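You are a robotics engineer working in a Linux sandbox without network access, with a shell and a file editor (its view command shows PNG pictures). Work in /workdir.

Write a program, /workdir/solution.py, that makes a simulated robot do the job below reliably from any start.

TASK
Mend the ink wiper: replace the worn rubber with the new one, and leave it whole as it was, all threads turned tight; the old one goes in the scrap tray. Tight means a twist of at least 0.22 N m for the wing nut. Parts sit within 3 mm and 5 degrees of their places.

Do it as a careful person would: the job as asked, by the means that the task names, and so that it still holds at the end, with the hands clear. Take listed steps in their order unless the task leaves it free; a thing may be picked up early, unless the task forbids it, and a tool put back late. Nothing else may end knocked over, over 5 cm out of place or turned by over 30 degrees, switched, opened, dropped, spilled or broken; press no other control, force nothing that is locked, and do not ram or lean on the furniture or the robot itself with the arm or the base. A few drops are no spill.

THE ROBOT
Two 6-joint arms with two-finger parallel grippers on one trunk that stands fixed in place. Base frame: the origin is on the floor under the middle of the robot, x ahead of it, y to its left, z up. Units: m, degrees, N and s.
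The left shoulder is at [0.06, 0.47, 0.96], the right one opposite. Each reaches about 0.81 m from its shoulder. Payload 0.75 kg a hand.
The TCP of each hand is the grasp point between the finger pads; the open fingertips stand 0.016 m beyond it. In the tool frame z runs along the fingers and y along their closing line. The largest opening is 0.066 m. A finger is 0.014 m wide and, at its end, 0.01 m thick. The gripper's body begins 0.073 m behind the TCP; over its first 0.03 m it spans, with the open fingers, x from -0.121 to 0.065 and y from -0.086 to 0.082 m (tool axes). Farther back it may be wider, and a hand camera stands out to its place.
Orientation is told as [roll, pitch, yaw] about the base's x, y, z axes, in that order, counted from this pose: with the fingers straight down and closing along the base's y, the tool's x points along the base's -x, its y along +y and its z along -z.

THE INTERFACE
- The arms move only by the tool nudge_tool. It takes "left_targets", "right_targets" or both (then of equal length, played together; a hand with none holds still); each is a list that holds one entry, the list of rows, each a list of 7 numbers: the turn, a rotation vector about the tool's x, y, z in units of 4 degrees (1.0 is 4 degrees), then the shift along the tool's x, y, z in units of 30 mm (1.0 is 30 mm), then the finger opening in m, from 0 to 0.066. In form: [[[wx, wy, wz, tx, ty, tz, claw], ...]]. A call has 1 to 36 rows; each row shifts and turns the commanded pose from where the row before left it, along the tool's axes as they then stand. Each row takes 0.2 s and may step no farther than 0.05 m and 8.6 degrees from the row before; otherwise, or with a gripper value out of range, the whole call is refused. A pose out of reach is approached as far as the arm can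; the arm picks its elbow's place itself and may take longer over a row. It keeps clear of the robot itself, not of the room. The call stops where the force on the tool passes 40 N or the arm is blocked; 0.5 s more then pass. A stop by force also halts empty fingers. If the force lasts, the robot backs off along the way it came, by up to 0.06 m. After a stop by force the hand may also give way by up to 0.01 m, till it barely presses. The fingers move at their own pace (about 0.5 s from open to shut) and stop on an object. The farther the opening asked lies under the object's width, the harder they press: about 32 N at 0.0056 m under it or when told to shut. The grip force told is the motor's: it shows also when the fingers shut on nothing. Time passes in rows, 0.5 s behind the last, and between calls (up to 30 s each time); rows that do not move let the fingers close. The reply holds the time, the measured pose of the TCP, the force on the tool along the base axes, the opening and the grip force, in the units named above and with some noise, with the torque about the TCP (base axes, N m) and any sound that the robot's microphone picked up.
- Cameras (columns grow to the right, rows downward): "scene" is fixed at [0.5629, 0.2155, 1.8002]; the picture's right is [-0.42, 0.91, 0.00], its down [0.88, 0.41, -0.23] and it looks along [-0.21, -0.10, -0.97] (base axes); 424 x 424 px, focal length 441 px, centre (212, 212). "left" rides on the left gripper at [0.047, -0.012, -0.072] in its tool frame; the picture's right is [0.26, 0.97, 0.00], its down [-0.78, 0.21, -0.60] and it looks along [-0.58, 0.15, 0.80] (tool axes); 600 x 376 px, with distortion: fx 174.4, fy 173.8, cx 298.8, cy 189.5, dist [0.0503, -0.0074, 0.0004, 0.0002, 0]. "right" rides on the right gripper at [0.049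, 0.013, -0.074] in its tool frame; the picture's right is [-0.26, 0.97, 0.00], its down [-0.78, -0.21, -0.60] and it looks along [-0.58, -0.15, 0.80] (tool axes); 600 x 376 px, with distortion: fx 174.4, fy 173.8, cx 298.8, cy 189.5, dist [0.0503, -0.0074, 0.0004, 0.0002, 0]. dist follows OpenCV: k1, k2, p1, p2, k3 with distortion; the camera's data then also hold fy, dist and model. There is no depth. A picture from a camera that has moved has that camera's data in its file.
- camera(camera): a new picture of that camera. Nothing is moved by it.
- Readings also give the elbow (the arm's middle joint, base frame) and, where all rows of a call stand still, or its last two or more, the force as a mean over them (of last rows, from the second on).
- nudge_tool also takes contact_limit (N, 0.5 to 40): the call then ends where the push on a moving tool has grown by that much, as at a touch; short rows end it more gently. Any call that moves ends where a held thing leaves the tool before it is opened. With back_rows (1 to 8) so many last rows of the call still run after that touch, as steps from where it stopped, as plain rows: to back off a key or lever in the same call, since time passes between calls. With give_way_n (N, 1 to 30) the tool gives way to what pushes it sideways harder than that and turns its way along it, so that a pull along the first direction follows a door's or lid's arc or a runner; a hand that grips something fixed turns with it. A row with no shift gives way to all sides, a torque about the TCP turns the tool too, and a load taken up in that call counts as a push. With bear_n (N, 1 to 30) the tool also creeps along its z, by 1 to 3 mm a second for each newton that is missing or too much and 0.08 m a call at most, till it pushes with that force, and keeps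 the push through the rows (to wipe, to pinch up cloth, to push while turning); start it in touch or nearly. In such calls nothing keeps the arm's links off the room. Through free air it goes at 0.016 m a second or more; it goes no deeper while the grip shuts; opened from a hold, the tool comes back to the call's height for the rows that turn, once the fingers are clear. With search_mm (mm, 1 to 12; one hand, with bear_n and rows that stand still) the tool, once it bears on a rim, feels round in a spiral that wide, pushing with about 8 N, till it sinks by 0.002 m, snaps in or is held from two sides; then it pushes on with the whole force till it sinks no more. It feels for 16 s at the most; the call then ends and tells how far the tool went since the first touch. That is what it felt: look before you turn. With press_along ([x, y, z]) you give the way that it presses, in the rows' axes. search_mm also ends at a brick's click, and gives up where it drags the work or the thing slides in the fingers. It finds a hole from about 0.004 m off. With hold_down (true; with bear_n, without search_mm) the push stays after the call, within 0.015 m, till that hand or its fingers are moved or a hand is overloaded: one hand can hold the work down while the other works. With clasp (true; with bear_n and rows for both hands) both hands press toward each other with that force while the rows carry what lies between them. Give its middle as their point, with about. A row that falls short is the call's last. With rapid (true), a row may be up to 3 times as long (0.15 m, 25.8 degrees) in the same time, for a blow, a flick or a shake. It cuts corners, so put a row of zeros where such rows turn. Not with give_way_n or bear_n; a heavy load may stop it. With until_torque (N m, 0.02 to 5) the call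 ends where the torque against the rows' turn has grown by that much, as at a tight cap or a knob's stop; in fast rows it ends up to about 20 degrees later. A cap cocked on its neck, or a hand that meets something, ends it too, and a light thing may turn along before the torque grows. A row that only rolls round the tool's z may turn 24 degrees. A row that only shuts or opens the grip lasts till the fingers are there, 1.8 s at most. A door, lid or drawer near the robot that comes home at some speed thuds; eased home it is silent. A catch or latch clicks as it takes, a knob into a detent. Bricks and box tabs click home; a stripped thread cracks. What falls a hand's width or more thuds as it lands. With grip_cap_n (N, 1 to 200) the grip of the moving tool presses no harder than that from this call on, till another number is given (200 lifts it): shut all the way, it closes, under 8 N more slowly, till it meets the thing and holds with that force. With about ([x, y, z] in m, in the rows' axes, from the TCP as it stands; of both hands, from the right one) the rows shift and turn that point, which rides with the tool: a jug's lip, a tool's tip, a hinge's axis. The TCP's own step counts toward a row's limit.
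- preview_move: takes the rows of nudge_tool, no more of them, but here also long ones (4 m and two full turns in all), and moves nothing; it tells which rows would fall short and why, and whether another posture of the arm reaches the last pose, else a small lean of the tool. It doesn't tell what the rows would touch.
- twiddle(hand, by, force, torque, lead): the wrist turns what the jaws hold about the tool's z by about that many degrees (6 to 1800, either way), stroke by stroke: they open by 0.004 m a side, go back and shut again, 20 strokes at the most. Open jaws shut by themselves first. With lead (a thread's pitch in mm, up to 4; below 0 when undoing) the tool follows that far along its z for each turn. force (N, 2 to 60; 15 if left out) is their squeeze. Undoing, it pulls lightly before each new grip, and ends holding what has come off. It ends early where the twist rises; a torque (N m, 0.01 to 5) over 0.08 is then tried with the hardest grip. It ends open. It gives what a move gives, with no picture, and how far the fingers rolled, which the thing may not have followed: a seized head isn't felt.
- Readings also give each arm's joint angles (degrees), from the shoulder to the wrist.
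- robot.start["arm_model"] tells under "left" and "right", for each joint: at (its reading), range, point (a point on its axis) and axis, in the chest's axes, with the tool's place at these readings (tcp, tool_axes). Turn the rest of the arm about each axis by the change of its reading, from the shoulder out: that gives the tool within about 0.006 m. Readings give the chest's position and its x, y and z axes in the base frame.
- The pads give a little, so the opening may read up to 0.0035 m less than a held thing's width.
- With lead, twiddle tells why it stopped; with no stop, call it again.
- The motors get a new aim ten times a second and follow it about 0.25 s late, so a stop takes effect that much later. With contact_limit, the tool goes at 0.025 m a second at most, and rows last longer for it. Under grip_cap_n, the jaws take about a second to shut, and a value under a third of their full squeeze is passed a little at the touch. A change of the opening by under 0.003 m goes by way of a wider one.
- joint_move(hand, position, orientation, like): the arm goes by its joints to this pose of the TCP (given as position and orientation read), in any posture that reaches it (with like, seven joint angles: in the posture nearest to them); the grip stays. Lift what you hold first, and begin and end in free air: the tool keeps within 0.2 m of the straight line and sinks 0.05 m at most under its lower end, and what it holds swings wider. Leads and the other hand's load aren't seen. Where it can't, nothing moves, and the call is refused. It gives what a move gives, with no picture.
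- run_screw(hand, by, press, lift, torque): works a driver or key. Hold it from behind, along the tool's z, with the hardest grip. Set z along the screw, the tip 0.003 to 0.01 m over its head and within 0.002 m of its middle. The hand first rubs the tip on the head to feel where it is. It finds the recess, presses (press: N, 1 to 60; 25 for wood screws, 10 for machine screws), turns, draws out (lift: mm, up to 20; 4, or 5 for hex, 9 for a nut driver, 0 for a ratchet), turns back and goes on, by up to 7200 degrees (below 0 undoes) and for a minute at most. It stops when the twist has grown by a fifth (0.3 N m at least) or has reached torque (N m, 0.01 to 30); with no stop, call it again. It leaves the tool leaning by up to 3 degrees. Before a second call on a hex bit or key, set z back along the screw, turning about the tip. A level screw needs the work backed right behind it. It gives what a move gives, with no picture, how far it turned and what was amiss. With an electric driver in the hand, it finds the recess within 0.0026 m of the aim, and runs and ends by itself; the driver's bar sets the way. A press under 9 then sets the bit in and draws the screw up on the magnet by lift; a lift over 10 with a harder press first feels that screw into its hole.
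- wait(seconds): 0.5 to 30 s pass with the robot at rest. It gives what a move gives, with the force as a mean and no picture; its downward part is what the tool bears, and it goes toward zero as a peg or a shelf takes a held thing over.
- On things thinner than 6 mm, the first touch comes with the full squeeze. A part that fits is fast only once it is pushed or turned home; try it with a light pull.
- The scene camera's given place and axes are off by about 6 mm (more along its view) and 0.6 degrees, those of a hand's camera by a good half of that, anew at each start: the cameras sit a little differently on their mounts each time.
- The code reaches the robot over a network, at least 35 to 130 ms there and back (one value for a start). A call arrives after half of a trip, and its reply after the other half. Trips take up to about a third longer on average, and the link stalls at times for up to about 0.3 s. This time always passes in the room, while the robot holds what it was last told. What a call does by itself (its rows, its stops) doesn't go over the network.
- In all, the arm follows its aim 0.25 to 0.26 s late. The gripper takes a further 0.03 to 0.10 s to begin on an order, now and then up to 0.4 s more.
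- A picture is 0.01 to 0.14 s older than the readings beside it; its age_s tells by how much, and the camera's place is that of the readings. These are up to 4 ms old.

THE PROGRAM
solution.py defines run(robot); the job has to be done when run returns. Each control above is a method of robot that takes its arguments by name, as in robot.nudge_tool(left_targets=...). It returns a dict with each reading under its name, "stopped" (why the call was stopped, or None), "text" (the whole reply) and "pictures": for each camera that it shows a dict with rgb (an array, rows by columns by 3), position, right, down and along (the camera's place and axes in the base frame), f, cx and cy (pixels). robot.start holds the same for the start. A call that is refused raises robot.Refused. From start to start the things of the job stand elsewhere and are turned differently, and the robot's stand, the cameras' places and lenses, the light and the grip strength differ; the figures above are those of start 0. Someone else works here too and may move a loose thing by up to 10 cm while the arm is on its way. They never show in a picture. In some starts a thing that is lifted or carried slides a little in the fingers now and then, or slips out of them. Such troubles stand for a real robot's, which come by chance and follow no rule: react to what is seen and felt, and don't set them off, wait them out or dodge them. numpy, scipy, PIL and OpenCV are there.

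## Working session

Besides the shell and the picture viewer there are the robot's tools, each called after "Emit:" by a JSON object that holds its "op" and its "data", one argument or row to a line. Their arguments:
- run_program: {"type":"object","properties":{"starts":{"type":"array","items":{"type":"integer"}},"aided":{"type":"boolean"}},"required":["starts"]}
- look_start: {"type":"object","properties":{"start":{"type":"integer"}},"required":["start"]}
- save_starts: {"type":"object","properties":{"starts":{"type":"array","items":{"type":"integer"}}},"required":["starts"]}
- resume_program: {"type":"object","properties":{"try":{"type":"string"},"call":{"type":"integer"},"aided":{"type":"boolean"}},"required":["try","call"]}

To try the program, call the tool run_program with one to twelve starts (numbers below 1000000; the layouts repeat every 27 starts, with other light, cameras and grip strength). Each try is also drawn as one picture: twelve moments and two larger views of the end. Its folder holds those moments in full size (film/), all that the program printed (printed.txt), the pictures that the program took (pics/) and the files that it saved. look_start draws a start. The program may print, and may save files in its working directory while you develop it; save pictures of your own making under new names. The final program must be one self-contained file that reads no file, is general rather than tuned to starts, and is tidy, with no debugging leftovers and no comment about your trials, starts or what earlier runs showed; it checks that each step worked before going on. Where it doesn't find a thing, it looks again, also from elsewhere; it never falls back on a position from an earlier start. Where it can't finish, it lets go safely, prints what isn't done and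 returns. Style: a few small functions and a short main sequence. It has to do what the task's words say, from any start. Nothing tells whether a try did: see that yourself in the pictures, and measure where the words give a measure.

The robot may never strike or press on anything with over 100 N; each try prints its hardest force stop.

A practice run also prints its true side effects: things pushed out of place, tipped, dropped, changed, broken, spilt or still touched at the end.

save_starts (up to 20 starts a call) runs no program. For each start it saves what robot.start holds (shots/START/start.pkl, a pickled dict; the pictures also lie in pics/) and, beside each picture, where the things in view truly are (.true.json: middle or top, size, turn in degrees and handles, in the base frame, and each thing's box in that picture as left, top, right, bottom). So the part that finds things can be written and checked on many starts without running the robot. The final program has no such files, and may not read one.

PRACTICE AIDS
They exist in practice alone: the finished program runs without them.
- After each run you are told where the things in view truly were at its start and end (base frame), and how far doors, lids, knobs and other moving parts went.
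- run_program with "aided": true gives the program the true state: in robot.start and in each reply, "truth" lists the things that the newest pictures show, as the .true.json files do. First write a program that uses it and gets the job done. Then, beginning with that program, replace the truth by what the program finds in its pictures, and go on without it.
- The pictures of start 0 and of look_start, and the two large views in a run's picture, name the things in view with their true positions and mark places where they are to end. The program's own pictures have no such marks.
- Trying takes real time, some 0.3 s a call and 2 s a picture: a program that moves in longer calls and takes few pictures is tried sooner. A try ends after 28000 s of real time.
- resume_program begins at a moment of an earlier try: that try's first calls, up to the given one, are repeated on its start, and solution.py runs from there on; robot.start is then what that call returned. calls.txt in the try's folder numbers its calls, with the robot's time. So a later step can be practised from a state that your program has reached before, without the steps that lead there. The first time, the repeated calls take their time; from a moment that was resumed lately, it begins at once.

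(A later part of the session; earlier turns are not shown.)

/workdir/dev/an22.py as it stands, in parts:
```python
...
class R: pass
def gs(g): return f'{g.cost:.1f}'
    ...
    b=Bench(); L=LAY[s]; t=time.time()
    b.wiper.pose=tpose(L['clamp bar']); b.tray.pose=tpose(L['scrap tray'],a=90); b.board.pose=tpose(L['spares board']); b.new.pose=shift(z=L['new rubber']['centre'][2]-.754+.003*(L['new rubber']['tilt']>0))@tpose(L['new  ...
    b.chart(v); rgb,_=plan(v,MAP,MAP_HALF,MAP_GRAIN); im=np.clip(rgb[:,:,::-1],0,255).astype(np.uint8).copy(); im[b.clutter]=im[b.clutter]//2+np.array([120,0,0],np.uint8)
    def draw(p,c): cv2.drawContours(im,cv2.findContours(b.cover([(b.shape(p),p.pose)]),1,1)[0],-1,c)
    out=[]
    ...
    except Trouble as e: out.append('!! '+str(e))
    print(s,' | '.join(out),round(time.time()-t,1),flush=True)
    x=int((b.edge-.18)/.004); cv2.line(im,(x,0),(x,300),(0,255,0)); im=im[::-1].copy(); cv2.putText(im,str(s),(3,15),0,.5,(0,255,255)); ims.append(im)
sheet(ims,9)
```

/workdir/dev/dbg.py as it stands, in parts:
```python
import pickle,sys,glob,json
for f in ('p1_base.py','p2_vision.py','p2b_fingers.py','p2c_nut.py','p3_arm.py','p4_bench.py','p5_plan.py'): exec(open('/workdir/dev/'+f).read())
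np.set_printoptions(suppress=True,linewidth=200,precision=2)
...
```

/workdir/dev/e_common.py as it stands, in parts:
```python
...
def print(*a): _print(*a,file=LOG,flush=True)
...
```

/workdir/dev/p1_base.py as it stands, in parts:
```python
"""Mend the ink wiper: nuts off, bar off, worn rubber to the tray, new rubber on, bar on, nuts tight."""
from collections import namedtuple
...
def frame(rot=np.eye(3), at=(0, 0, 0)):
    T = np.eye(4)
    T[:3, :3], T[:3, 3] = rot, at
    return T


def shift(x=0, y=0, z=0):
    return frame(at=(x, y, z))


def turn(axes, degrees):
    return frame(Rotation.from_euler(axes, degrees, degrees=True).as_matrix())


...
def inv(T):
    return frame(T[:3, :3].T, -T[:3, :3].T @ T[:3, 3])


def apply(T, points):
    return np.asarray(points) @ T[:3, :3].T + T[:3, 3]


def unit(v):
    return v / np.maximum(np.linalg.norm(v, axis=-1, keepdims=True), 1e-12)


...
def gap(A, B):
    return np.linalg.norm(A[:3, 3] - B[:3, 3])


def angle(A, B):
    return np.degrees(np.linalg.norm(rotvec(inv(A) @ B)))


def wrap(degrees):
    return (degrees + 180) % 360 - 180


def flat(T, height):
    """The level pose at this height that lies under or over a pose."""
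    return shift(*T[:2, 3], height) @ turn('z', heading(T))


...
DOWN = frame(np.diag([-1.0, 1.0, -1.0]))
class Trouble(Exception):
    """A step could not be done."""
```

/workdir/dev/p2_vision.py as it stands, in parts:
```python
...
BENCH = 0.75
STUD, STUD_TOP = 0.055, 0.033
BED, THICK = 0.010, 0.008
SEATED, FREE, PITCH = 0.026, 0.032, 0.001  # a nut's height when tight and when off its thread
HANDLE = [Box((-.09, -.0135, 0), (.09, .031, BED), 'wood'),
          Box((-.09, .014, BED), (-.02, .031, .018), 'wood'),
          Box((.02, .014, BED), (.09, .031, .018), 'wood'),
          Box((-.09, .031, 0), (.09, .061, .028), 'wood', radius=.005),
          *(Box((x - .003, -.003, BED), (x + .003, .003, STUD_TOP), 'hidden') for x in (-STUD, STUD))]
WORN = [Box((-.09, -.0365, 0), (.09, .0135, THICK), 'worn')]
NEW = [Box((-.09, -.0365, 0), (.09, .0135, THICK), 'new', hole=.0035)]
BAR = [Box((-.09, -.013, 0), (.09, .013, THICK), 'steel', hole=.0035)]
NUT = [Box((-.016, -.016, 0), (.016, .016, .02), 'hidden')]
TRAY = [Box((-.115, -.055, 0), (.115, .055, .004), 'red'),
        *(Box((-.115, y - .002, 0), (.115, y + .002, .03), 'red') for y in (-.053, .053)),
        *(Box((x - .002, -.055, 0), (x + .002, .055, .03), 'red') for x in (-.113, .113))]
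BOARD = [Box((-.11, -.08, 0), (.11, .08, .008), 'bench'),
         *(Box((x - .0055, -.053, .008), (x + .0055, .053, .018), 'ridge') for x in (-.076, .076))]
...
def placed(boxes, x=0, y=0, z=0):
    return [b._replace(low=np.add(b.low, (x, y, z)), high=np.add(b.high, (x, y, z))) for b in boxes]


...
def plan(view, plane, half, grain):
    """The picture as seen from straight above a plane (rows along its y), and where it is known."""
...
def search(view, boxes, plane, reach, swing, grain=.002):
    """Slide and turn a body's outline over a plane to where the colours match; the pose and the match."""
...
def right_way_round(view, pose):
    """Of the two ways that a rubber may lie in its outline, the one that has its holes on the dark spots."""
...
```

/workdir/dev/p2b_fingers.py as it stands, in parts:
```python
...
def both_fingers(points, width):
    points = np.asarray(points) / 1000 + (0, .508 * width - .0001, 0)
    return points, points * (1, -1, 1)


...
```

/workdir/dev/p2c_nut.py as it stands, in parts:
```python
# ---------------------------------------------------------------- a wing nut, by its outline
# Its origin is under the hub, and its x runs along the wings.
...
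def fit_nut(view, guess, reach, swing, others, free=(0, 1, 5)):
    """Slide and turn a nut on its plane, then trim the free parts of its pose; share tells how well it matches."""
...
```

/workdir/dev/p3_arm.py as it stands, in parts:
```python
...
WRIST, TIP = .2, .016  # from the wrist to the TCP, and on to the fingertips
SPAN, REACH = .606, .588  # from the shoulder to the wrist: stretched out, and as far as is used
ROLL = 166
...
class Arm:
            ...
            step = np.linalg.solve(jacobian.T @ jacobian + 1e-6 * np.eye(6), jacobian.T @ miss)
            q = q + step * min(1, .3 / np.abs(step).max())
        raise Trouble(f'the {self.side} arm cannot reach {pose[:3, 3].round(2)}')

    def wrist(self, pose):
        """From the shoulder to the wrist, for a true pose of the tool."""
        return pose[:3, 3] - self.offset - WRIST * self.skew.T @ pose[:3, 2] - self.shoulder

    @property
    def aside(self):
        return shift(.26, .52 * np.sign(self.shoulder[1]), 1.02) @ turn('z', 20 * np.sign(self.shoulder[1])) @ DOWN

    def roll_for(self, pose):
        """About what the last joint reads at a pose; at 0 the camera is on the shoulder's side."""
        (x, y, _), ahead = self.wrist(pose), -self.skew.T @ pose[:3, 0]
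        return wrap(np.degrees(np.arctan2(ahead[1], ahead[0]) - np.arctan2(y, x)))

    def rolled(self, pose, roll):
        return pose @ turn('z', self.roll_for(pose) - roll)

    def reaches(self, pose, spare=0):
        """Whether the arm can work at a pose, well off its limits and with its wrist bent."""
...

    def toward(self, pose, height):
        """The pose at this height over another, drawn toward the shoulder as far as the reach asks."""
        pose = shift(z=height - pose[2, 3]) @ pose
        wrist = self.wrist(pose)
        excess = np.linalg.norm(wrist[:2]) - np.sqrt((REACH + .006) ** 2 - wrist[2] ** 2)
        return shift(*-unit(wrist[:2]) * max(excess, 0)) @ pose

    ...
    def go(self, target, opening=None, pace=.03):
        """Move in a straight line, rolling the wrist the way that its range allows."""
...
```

View /workdir/dev/a.png

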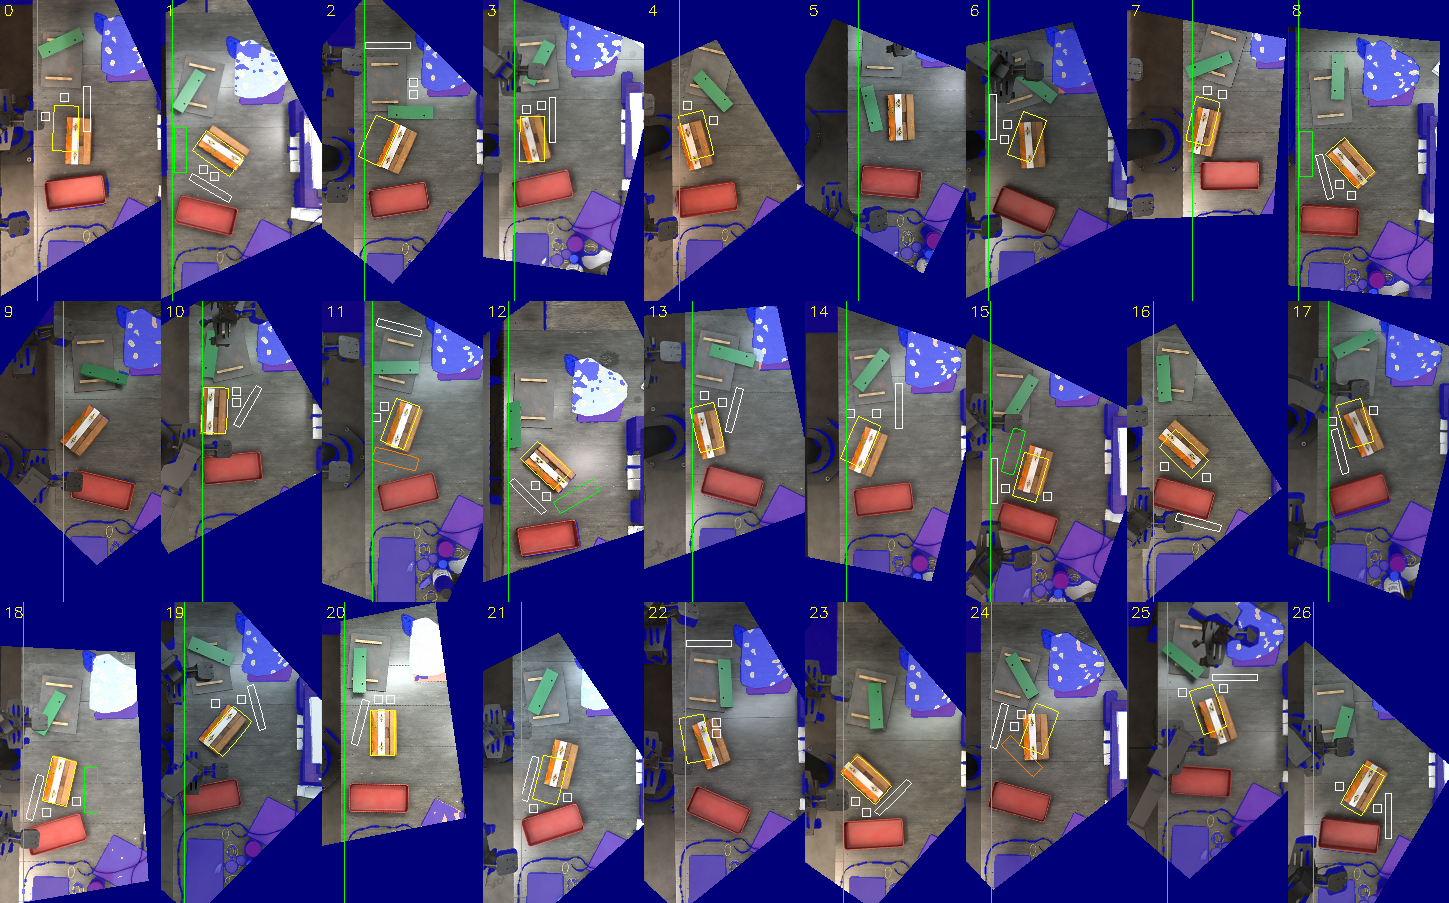

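```bash
cd /workdir/dev; python - <<'E'
s=open('p3_arm.py').read()
a,b=s.index("    def wrist(self"),s.index("    def toward(self")
s=s[:a]+'''    def wrist(self, poses):
        """From the shoulder to the wrist, for true poses of the tool."""
        return poses[..., :3, 3] - self.offset - WRIST * poses[..., :3, 2] @ self.skew - self.shoulder

    def roll_for(self, poses):
        """About what the last joint reads at these poses; at 0 the camera is on the shoulder's side."""
        wrist, ahead = self.wrist(poses), -poses[..., :3, 0] @ self.skew
        return wrap(np.degrees(np.arctan2(ahead[..., 1], ahead[..., 0]) - np.arctan2(wrist[..., 1], wrist[..., 0])))

    def rolled(self, pose, roll):
        return pose @ turn('z', self.roll_for(pose) - roll)

    def effort(self, poses):
        """0 at poses where the arm works with ease, more near its limits, and infinite where it should not go."""
        wrist = self.wrist(poses) + (0, 0, .03)
        length = np.linalg.norm(wrist, axis=-1)
        dip = np.arccos(np.minimum(length / SPAN, 1)) - np.arcsin(wrist[..., 2] / length)
        straight = (unit(wrist[..., :2]) * poses[..., :2, 2]).sum(-1) * np.cos(dip) - poses[..., 2, 2] * np.sin(dip)
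        roll = np.abs(self.roll_for(poses)) + np.degrees(np.arccos(np.minimum(-poses[..., 2, 2], 1))) / 2
        return np.where((length < REACH) & (straight < .94) & (roll < ROLL),
                        np.maximum(length - .56, 0) * 40 + np.maximum(roll - 130, 0) / 60, np.inf)

'''+s[b:]
s=s.replace('''    @property
    def pose(self):''','''    @property
    def aside(self):
        return shift(.26, .52 * np.sign(self.shoulder[1]), 1.02) @ turn('z', 20 * np.sign(self.shoulder[1])) @ DOWN

    @property
    def pose(self):''')
s=s.replace("SPAN, REACH = .606, .588","SPAN, REACH = .606, .59")
open('p3_arm.py','w').write(s)
E
cat > p4_bench.py <<'E'
# ---------------------------------------------------------------- grips

Grip = namedtuple('Grip', 'pose width cost')  # the pose is the tool's, in the frame of what it holds
SLACK = .012  # how much wider than a thing the fingers open round it


def strip_grip(box, along, lean, flip, cant, rise):
    """A grip across a strip: so far toward the camera's side, leaning that way, and canted sideways."""
    (_, near, bottom), (_, far, _) = box[:2]
    height = .0015 + rise + .005 * abs(np.sin(np.radians(lean))) - (far - near) / 2 * abs(np.sin(np.radians(cant)))
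    pose = shift(0, (near + far) / 2, bottom + height) @ turn('z', flip) @ shift(x=-along) @ turn('yx', (-lean, cant))
    cost = 20 * abs(along - .01) + abs(lean) / 25 + abs(cant) / 4 + 200 * rise
    return Grip(pose @ DOWN @ shift(-.003, 0, -TIP), far - near, cost)


def strip_grips(box, places=(.01, -.005, .025, -.02, .04, -.035, .055, -.05)):
    """The grips on a strip, the two plain ones first; each with its canted forms."""
    return [[strip_grip(box, *basic, *form) for form in product((0, 7, -7, 14, -14), (0, .003))]
            for basic in product(places, (0, 10, 20, 28, -12), (0, 180))]


NUT_GRIPS = [[Grip(shift(z=.015) @ turn('z', flip) @ turn('y', -lean) @ shift(z=.007) @ DOWN, .033, lean / 25)]
             for lean in (0, 14, 28) for flip in (90, -90)]
HANDLE_GRIPS = sum(strip_grips(HANDLE[3]._replace(low=(-.09, .031, BED + .001)), (.01, -.005)), [])
CLAMPED_GRIPS = sum(strip_grips(placed(BAR, z=BED + THICK)[0], (.01, -.005)), [])


def hand_points(opening):
    """Points on the underside of the hand, in the tool frame."""
    rows = (((-2, 8), (0, 2), 16), ((-6, 10), (0, 6), 7), ((-12, 13), (0, 14), -11),
            ((0, 11), (22, 34, 46), -13), ((18, -20), (16, 46), -24))
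    finger = [(x, y, z) for xs, ys, z in rows for x in xs for y in ys]
    return np.vstack([*both_fingers(finger, opening), list(product((-.121, .065), (-.086, .086), [-.073]))])


# ---------------------------------------------------------------- the bench: what lies where, and where there is room

MAP, MAP_HALF, MAP_GRAIN = shift(.5, 0, BENCH), (.32, .6), .002


def footprint(boxes, margin=0):
    """Points all over the ground that a body covers."""
    low, high = np.min([b.low for b in boxes], 0) - margin, np.max([b.high for b in boxes], 0) + margin
    return np.array(list(product(*(np.linspace(a, b, int((b - a) / .01) + 2) for a, b in zip(low[:2], high[:2])), [0])))


def spread(poses, points):
    """The same points in each of many poses."""
    return points @ np.swapaxes(poses[..., :3, :3], -1, -2) + poses[..., None, :3, 3]


def cells(points):
    return np.round((points[..., :2] - MAP[:2, 3] + MAP_HALF) / MAP_GRAIN).astype(np.int32)


def under(image, points):
    """What a map holds under these points."""
    column, row = np.moveaxis(np.clip(cells(points), 0, np.subtract(image.shape[::-1], 1)), -1, 0)
    return image[row, column]


def relief(bodies, margin):
    """A map of the heights of these bodies, each widened by a margin."""
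    image = np.full([int(2 * h / MAP_GRAIN + 1.5) for h in MAP_HALF[::-1]], BENCH)
    tops = [apply(pose, list(product((x0 - margin, x1 + margin), (y0 - margin, y1 + margin), [z1])))
            for boxes, pose in bodies for (x0, y0, _), (x1, y1, z1), *_ in boxes]
    for top in sorted(tops, key=lambda corners: corners[:, 2].max()):
        cv2.fillConvexPoly(image, cv2.convexHull(cells(top)), top[:, 2].max())
    return image


class Part:
    """A thing on the bench; one with a seat belongs there on the handle."""

    def __init__(self, name, boxes, weight=0, seat=None, mounted=False):
        self.name, self.boxes, self.weight, self.seat, self.mounted = name, boxes, weight, seat, mounted
        self.grips = [] if seat is None else NUT_GRIPS if boxes is NUT else strip_grips(boxes[0])
        self.pose = None


class Bench:
    """All that is known of the things on the bench."""

    def __init__(self):
        self.wiper = Part('wiper', HANDLE, 4)
        self.worn = Part('worn rubber', WORN, .8, shift(z=BED), True)
        self.new = Part('new rubber', NEW, .8, shift(z=BED))
        self.bar = Part('clamp bar', BAR, 1, shift(z=BED + THICK), True)
        self.nuts = [Part('wing nut', NUT, 0, shift(x, 0, SEATED), True) for x in (-STUD, STUD)]
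        self.tray, self.board = Part('scrap tray', TRAY), Part('spares board', BOARD)
        self.parts = [self.wiper, self.tray, self.new, self.board, self.worn, self.bar, *self.nuts]
        self.clutter, self.edge = None, np.inf

    def shape(self, part, *but):
        """A thing's boxes; the wiper's are those of the handle with all that is on it."""
        on_it = [p for p in self.parts if p.mounted and part is self.wiper and p not in but]
        return part.boxes + [box for p in on_it for box in placed(p.boxes, *p.seat[:3, 3])]

    def place(self, part):
        return self.wiper.pose @ part.seat if part.mounted else part.pose

    def bodies(self, *but):
        return [(self.shape(p, *but), p.pose) for p in self.parts if not (p.pose is None or p.mounted or p in but)]

    def seek(self, view, part, reach, swing, grain=.002):
        """Where a part shows best in a picture, near its last known pose if it has one; and how well."""
        plane = shift(.45, 0, BENCH + .012 * (part is self.new))
        if part.pose is not None:
            plane = flat(part.pose, part.pose[2, 3])
        if part.boxes is NUT:
            return fit_nut(view, plane, reach, min(swing, 90), self.bodies(part))[:2]
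        pose, match = search(view, self.shape(part), plane, reach, swing, grain)
        return right_way_round(view, pose) if part is self.new else pose, match

    def update(self, view, parts):
        """Bring these things' poses up to date from a picture of the whole bench."""
        for part in parts:
            still = 0 if part.pose is None else self.seek(view, part, .016, 4)[1]
            if still < (.25 if part is self.board or part.boxes is NUT else .6):
                pose, match = self.seek(view, part, (.24, .5) if part.pose is None else .15, 180, .004)
                if match > max(still + .2, .15 if part is self.board else .35):
                    part.pose = pose
                    part.pose = self.seek(view, part, .008, 4)[0]

    def chart(self, view):
        """Mark what is neither bare bench nor a known thing, and how far forward the bench surely goes."""
        rgb, known = plan(view, MAP, MAP_HALF, MAP_GRAIN)
        level = rgb.mean(-1)
        tint = rgb / (level[..., None] + 30)
        odd = np.ptp(tint - np.median(tint[known], 0), axis=-1) > .2
        odd |= level < .6 * cv2.medianBlur(np.clip(level, 0, 255).astype(np.uint8), 41)
        self.clutter = ~known | ((cv2.blur(1. * odd, (5, 5)) > .35) & (relief(self.bodies(), .02) == BENCH))
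        self.edge = min(self.edge, *(apply(p.pose, footprint(p.boxes))[:, 0].min()
                                     for p in (self.wiper, self.tray, self.board) if p.pose is not None))

    def rests(self, part, poses, margin):
        """Those of these poses at which a part lies level and clear on the bench or the board, set down there."""
        ground = relief(self.bodies(part), 0)
        ground[self.clutter | (relief(self.bodies(part, self.board), 0) > BENCH)] = np.nan
        base = spread(poses, footprint(part.boxes))[..., 0]
        poses = poses[(base.min(1) > self.edge - .01) & (base.mean(1) > self.edge + .025)]
        heights = under(ground, spread(poses, footprint(self.shape(part), margin)))
        poses[:, 2, 3] = heights[:, 0]
        return poses[(np.ptp(heights, axis=1) == 0) & (heights[:, 0] < BENCH + .01)]

    def spots(self, part):
        """Free poses for a part all over the bench."""
        places = np.array([shift(x, y) for x in np.arange(self.edge, .68, .015) for y in np.arange(-.45, .55, .015)])
        middle = shift(*-footprint(part.boxes).mean(0))
        turns = range(0, 180, 45) if part.boxes is NUT else range(0, 360, 15)
        return np.vstack([self.rests(part, places @ turn('z', a) @ middle, .012) for a in turns])

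    def hindrances(self, part, at_wiper):
        """The heights that the hand must keep over while it holds a part, on the wiper or elsewhere."""
        others = relief(self.bodies(part, self.wiper), .005) - .004
        wiper = [(self.shape(self.wiper, part), self.wiper.pose)]
        return np.maximum(others, relief(wiper, .001) - .004 + .003 * (relief(wiper, .001) > BENCH) if at_wiper
                          else relief(wiper, .006) - .004)
E
cat > p5_plan.py <<'E'
# ---------------------------------------------------------------- choosing arms, grips and places

Leg = namedtuple('Leg', 'arm grip goal last')


def holds(arms, poses, grips, heights):
    """What each hold costs, by pose and by (arm, grip); infinite where the hand cannot be."""
    table = np.full((len(poses), len(arms), len(grips)), np.inf)
    for g, grip in enumerate(grips):
        tools = np.reshape(poses, (-1, 4, 4)) @ grip.pose
        efforts = np.transpose([arm.effort(tools) for arm in arms])
        rows = np.flatnonzero(np.isfinite(efforts).any(1))
        points = spread(tools[rows], hand_points(grip.width + SLACK))
        rows = rows[(points[..., 2] > under(heights, points)).all(1)]
        table[rows, :, g] = efforts[rows] + grip.cost / 2
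    return table.reshape(len(poses), len(arms) * len(grips))


def takes(bench, arms, part):
    """For each arm with each grip, what taking a part costs, and the grip's best form; it is canted only toward level."""
    here, forms = bench.place(part), sum(part.grips, [])
    costs = holds(arms, [here], forms, bench.hindrances(part, part.mounted)).reshape(len(arms), -1)
    costs[:, [abs((here @ form.pose)[2, 1]) > abs(here[2, 1]) + .02 for form in forms]] = np.inf
    costs = costs.reshape(len(arms) * len(part.grips), -1)
    return costs.min(1), [(arm, grips[k]) for (arm, grips), k in zip(product(arms, part.grips), costs.argmin(1))]


def next_leg(bench, arms, part, goals, park=False, held=None):
    """The first leg of a part's cheapest way to a goal, by free spots where the grip or the hand must change.

    With park, that leg ends on a spot out of the way; with held, it begins in that arm's present grip.
    """
    grips, spots, for_wiper = [forms[0] for forms in part.grips], bench.spots(part), part is not bench.worn
    ends = holds(arms, goals, grips, bench.hindrances(part, for_wiper)) + .02 * np.arange(len(goals))[:, None]
    if for_wiper:
        ends[:, np.arange(ends.shape[1]) % len(grips) > 1] = np.inf
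    between = holds(arms, spots, grips, bench.hindrances(part, False))
    detour = 2 + 2 * np.linalg.norm(spots[:, :3, 3] - bench.wiper.pose[:3, 3], axis=1) + 40 * (spots[:, 2, 3] - BENCH)
    to_go = ends.min(0)
    for _ in range(3):
        onward = (between + to_go).min(1, initial=np.inf) + detour
        to_go = np.minimum(to_go, (between + onward[:, None]).min(0, initial=np.inf))
    onward = (between + to_go).min(1, initial=np.inf) + detour
    if park:
        ends, onward = ends + np.inf, onward + 6 * np.maximum(.22 - np.abs(spots[:, 1, 3]), 0)
    first, options = takes(bench, arms, part)
    if held:
        options = list(product(arms, grips))
        first = [0 if arm is held and angle(grip.pose, inv(held.hold)) < 15 and gap(grip.pose, inv(held.hold)) < .02
                 else np.inf for arm, grip in options]
    total = np.vstack([ends, between + onward[:, None]]) + first
    place, option = np.unravel_index(total.argmin(), total.shape)
    if not np.isfinite(total.min()):
        raise Trouble(f'there is no way to move the {part.name}')
    return Leg(*options[option], [*goals, *spots][place], place < len(goals))


def nut_effort(arm, wipers):
    """The arm's effort at the farther nut of a wiper, for these poses of it."""
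    studs = np.array([wipers @ shift(x, 0, .03) for x in (-STUD, STUD)])
    studs[..., :3, :3] = (turn('z', -45 * np.sign(arm.shoulder[1])) @ DOWN)[:3, :3]
    return arm.effort(studs).max(0)


def wiper_leg(bench, arms, home=None):
    """A short move of the wiper to where one arm works on it with ease, or else toward its home."""
    wiper, steps = bench.wiper, np.arange(-.12, .121, .01)
    around = wiper.pose if home is None else home
    goals = np.array([shift(x, y) @ around @ turn('z', a) for x, y, a in product(steps, steps, range(-48, 49, 8))])
    goals = bench.rests(wiper, goals, .008)
    goals = goals[goals[:, 2, 3] == BENCH]
    grips = HANDLE_GRIPS + (CLAMPED_GRIPS if all(nut.mounted for nut in bench.nuts) else [])
    first = holds(arms, [wiper.pose], grips, bench.hindrances(wiper, True))[0]
    grips = [grips[g] for g in np.argsort(first.reshape(len(arms), -1), axis=1)[:, :8].ravel()]
    total = holds(arms, [wiper.pose], grips, bench.hindrances(wiper, True))
    total = total + holds(arms, goals, grips, relief(bench.bodies(wiper), .005) - .004)
    total += np.array([[gap(goal, around) + angle(goal, around) / 900] for goal in goals]) * (25 if home is None else 200)
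    if home is None:
        total += 3 * np.repeat(np.transpose([nut_effort(arm, goals) for arm in arms]), len(grips), 1)
    if not np.isfinite(total).any():
        raise Trouble('there is no way to move the wiper')
    place, option = np.unravel_index(total.argmin(), total.shape)
    return Leg(*list(product(arms, grips))[option], goals[place], True)


def tray_goals(tray):
    shifts = sorted(product((0, .012, -.012), (0, .007, -.007), (0, 6, -6), (0, 180)), key=np.count_nonzero)
    return [tray @ shift(x, y, .008) @ turn('z', a + b) @ shift(*-footprint(WORN).mean(0)) for x, y, a, b in shifts]
E
python - <<'E'
s=open('an22.py').read()
a,b=s.index("    def draw"),s.index("    print(s,")
s=s[:a]+'''    def draw(p,c): cv2.drawContours(im,cv2.findContours((relief([(b.shape(p),p.pose)],0)>BENCH).astype(np.uint8),1,1)[0],-1,c,2)
    out=[]
    try:
        if min(nut_effort(a,b.wiper.pose) for a in arms)>.8:
            leg=wiper_leg(b,arms); out.append(f'slide {leg.arm.side[0]} {gap(leg.goal,b.wiper.pose)*1000:.0f}mm {angle(leg.goal,b.wiper.pose):.0f}d g{gs(leg.grip)} e{nut_effort(leg.arm,leg.goal):.1f}'); b.wiper.pose=leg.goal
        draw(b.wiper,(0,255,255))
        for p in (*b.nuts,b.bar):
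            leg=next_leg(b,arms,p,[b.place(p)],park=True); p.pose=leg.goal; p.mounted=False; draw(p,(255,255,255)); out[-1:]=[(out or [''])[-1]+f' {leg.arm.side[0]}{gs(leg.grip)}']
        for p,goals in ((b.worn,tray_goals(b.tray.pose)),(b.new,[b.wiper.pose@b.new.seat])):
            for k in range(5):
                leg=next_leg(b,arms,p,goals); p.pose=leg.goal; p.mounted=False; out.append(f'{p.name[:3]} {leg.arm.side[0]}{gs(leg.grip)}')
                if leg.last: break
                draw(p,(0,128,255) if p is b.worn else (0,255,0))
    except Trouble as e: out.append('!! '+str(e))
'''+s[b:]
s=s.replace("x=int((b.edge-.18)/.004); cv2.line(im,(x,0),(x,300),(0,255,0)); im=im[::-1].copy();","x=int((b.edge-.18)/.002); cv2.line(im,(x,0),(x,600),(0,255,0)); im=cv2.resize(im[::-1],None,fx=.5,fy=.5,interpolation=cv2.INTER_AREA);")
open('an22.py','w').write(s)
E
timeout 570 python an22.py
```

```text
0 slide l 71mm 0d g0.4 e0.0 l0.0 l0.0 l0.0 | wor r1.1 | new l0.0 7.2
1 slide l 86mm 16d g0.4 e0.0 l0.0 l0.0 l0.0 | wor r0.0 | new l0.0 11.3
2 slide l 85mm 8d g0.8 e0.1 l0.0 l0.0 l0.0 | wor r0.8 | new l0.0 6.2
3 slide l 50mm 0d g0.0 e0.0 l0.0 l0.0 l0.0 | wor r0.8 | new l0.0 6.4
4 slide l 45mm 0d g0.0 e0.0 l0.0 l0.0 l0.0 | wor r0.8 | new l0.0 6.2
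5 slide l 51mm 0d g0.4 e1.2 l0.0 | !! there is no way to move the wing nut 1.7
6 slide l 45mm 32d g0.4 e0.0 l0.0 l0.0 l0.0 | wor r0.8 | new l0.0 7.9
7 slide l 51mm 0d g0.4 e0.1 l0.0 l0.0 | !! there is no way to move the clamp bar 2.4
8  r0.0 r0.0 r0.0 | wor r0.0 | new l0.0 | new r0.0 7.9
9 slide l 40mm 0d g2.4 e0.7 l0.6 l0.6 l0.0 | !! there is no way to move the worn rubber 3.6
10  l0.0 l0.0 l0.0 | wor l0.8 | wor l1.7 | new l0.0 6.8
11 slide l 42mm 0d g0.4 e0.0 l0.0 l0.0 l0.0 | wor l1.1 | wor r1.1 | new l0.0 8.1
12  r0.0 r0.0 r0.0 | wor r0.0 | new r0.8 | new r0.0 10.0
13 slide l 42mm 0d g0.0 e0.0 l0.0 l0.0 l0.0 | wor r1.1 | new l0.0 6.3
14 slide l 63mm 0d g0.4 e0.0 l0.0 l0.0 l0.0 | wor r0.8 | new l0.0 7.5
15 slide r 57mm 0d g0.0 e0.0 r0.0 r0.0 r0.0 | wor r0.0 | !! there is no way to move the new rubber 8.0
16 slide l 64mm 0d g0.0 e0.0 l0.0 l0.0 l0.0 | wor l0.0 | wor r0.0 | new l0.0 9.4
17 slide l 28mm 40d g0.0 e0.0 l0.0 l0.0 l0.0 | !! there is no way to move the worn rubber 4.6
18  r0.0 r0.0 r0.0 | wor r0.0 | new l0.0 | new r0.0 8.4
19  l0.0 l0.0 l0.0 | wor r1.1 | new l0.0 5.2
20  l0.0 l0.0 l0.0 | wor r1.1 | new l0.0 6.5
21 slide r 85mm 0d g0.4 e0.0 r0.0 r0.0 r0.0 | wor r0.0 | !! there is no way to move the new rubber 7.2
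22 slide l 72mm 24d g0.4 e0.0 l0.0 l0.0 l0.0 | wor r0.8 | new l0.0 7.2
23  r0.0 r0.0 r0.0 | wor r0.0 | !! there is no way to move the new rubber 5.7
24 slide l 28mm 32d g0.0 e0.0 l0.0 l0.0 l0.0 | wor r1.1 | new l0.0 7.9
25 slide l 78mm 0d g0.4 e0.0 l0.0 l0.0 l0.0 | !! there is no way to move the worn rubber 5.2
26 slide r 45mm 0d g0.0 e0.0 r0.0 r0.0 r0.0 | wor r0.0 | new l0.8 | new r0.0 9.0
```

```bash
cd /workdir/dev; ls; cat mk.sh; wc -l p*.py; cat p1_base.py
```

```text
a.png
an1.py
an10.py
an11.py
an12.py
an13.py
an14.py
an15.py
an16.py
an17.py
an18.py
an19.py
an2.py
an20.py
an21.py
an22.py
an3.py
an4.py
an5.py
an6.py
an7.py
an8.py
an9.py
b.png
cal.pkl
crop.py
dbg.py
e1.py
e10.py
e11.py
e12.py
e13.py
e2.py
e3.py
e4.py
e5.py
e6.py
e7.py
e8.py
e9.py
e_common.py
f0.png
f2.png
f3.png
f5.png
fing.pkl
fing.py
kin.py
lay.pkl
lib0.py
m0.png
m1.png
m2.png
mk.sh
mont.py
mounts.pkl
nutdata.pkl
old
p1_base.py
p2_vision.py
p2b_fingers.py
p2c_nut.py
p3_arm.py
p4_bench.py
p5_plan.py
vis0.py
w10.pkl
w10b.pkl
#!/bin/bash
cd /workdir/dev; out=../solution.py; : > $out
for f in "$@"; do cat $f >> $out; printf '\n\n' >> $out; done
python -m py_compile $out
   79 p1_base.py
  259 p2_vision.py
   57 p2b_fingers.py
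   58 p2c_nut.py
  223 p3_arm.py
  158 p4_bench.py
   88 p5_plan.py
  922 total
"""Mend the ink wiper: nuts off, bar off, worn rubber to the tray, new rubber on, bar on, nuts tight."""
from collections import namedtuple
from itertools import product

import cv2
import numpy as np
from scipy.ndimage import map_coordinates
from scipy.spatial.transform import Rotation

# ---------------------------------------------------------------- frames


def frame(rot=np.eye(3), at=(0, 0, 0)):
    T = np.eye(4)
    T[:3, :3], T[:3, 3] = rot, at
    return T


def shift(x=0, y=0, z=0):
    return frame(at=(x, y, z))


def turn(axes, degrees):
    return frame(Rotation.from_euler(axes, degrees, degrees=True).as_matrix())


def twist(v):
    return frame(Rotation.from_rotvec(v[3:]).as_matrix(), v[:3])


def rotvec(T):
    return Rotation.from_matrix(T[:3, :3]).as_rotvec()


def inv(T):
    return frame(T[:3, :3].T, -T[:3, :3].T @ T[:3, 3])


def apply(T, points):
    return np.asarray(points) @ T[:3, :3].T + T[:3, 3]


def unit(v):
    return v / np.maximum(np.linalg.norm(v, axis=-1, keepdims=True), 1e-12)


def heading(T):
    return np.degrees(np.arctan2(T[1, 0], T[0, 0]))


def gap(A, B):
    return np.linalg.norm(A[:3, 3] - B[:3, 3])


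def angle(A, B):
    return np.degrees(np.linalg.norm(rotvec(inv(A) @ B)))


def wrap(degrees):
    return (degrees + 180) % 360 - 180


def flat(T, height):
    """The level pose at this height that lies under or over a pose."""
    return shift(*T[:2, 3], height) @ turn('z', heading(T))


def blend(A, B, part):
    return frame(A[:3, :3] @ Rotation.from_rotvec(part * rotvec(inv(A) @ B)).as_matrix(),
                 A[:3, 3] + part * (B[:3, 3] - A[:3, 3]))


DOWN = frame(np.diag([-1.0, 1.0, -1.0]))


class Trouble(Exception):
    """A step could not be done."""
```

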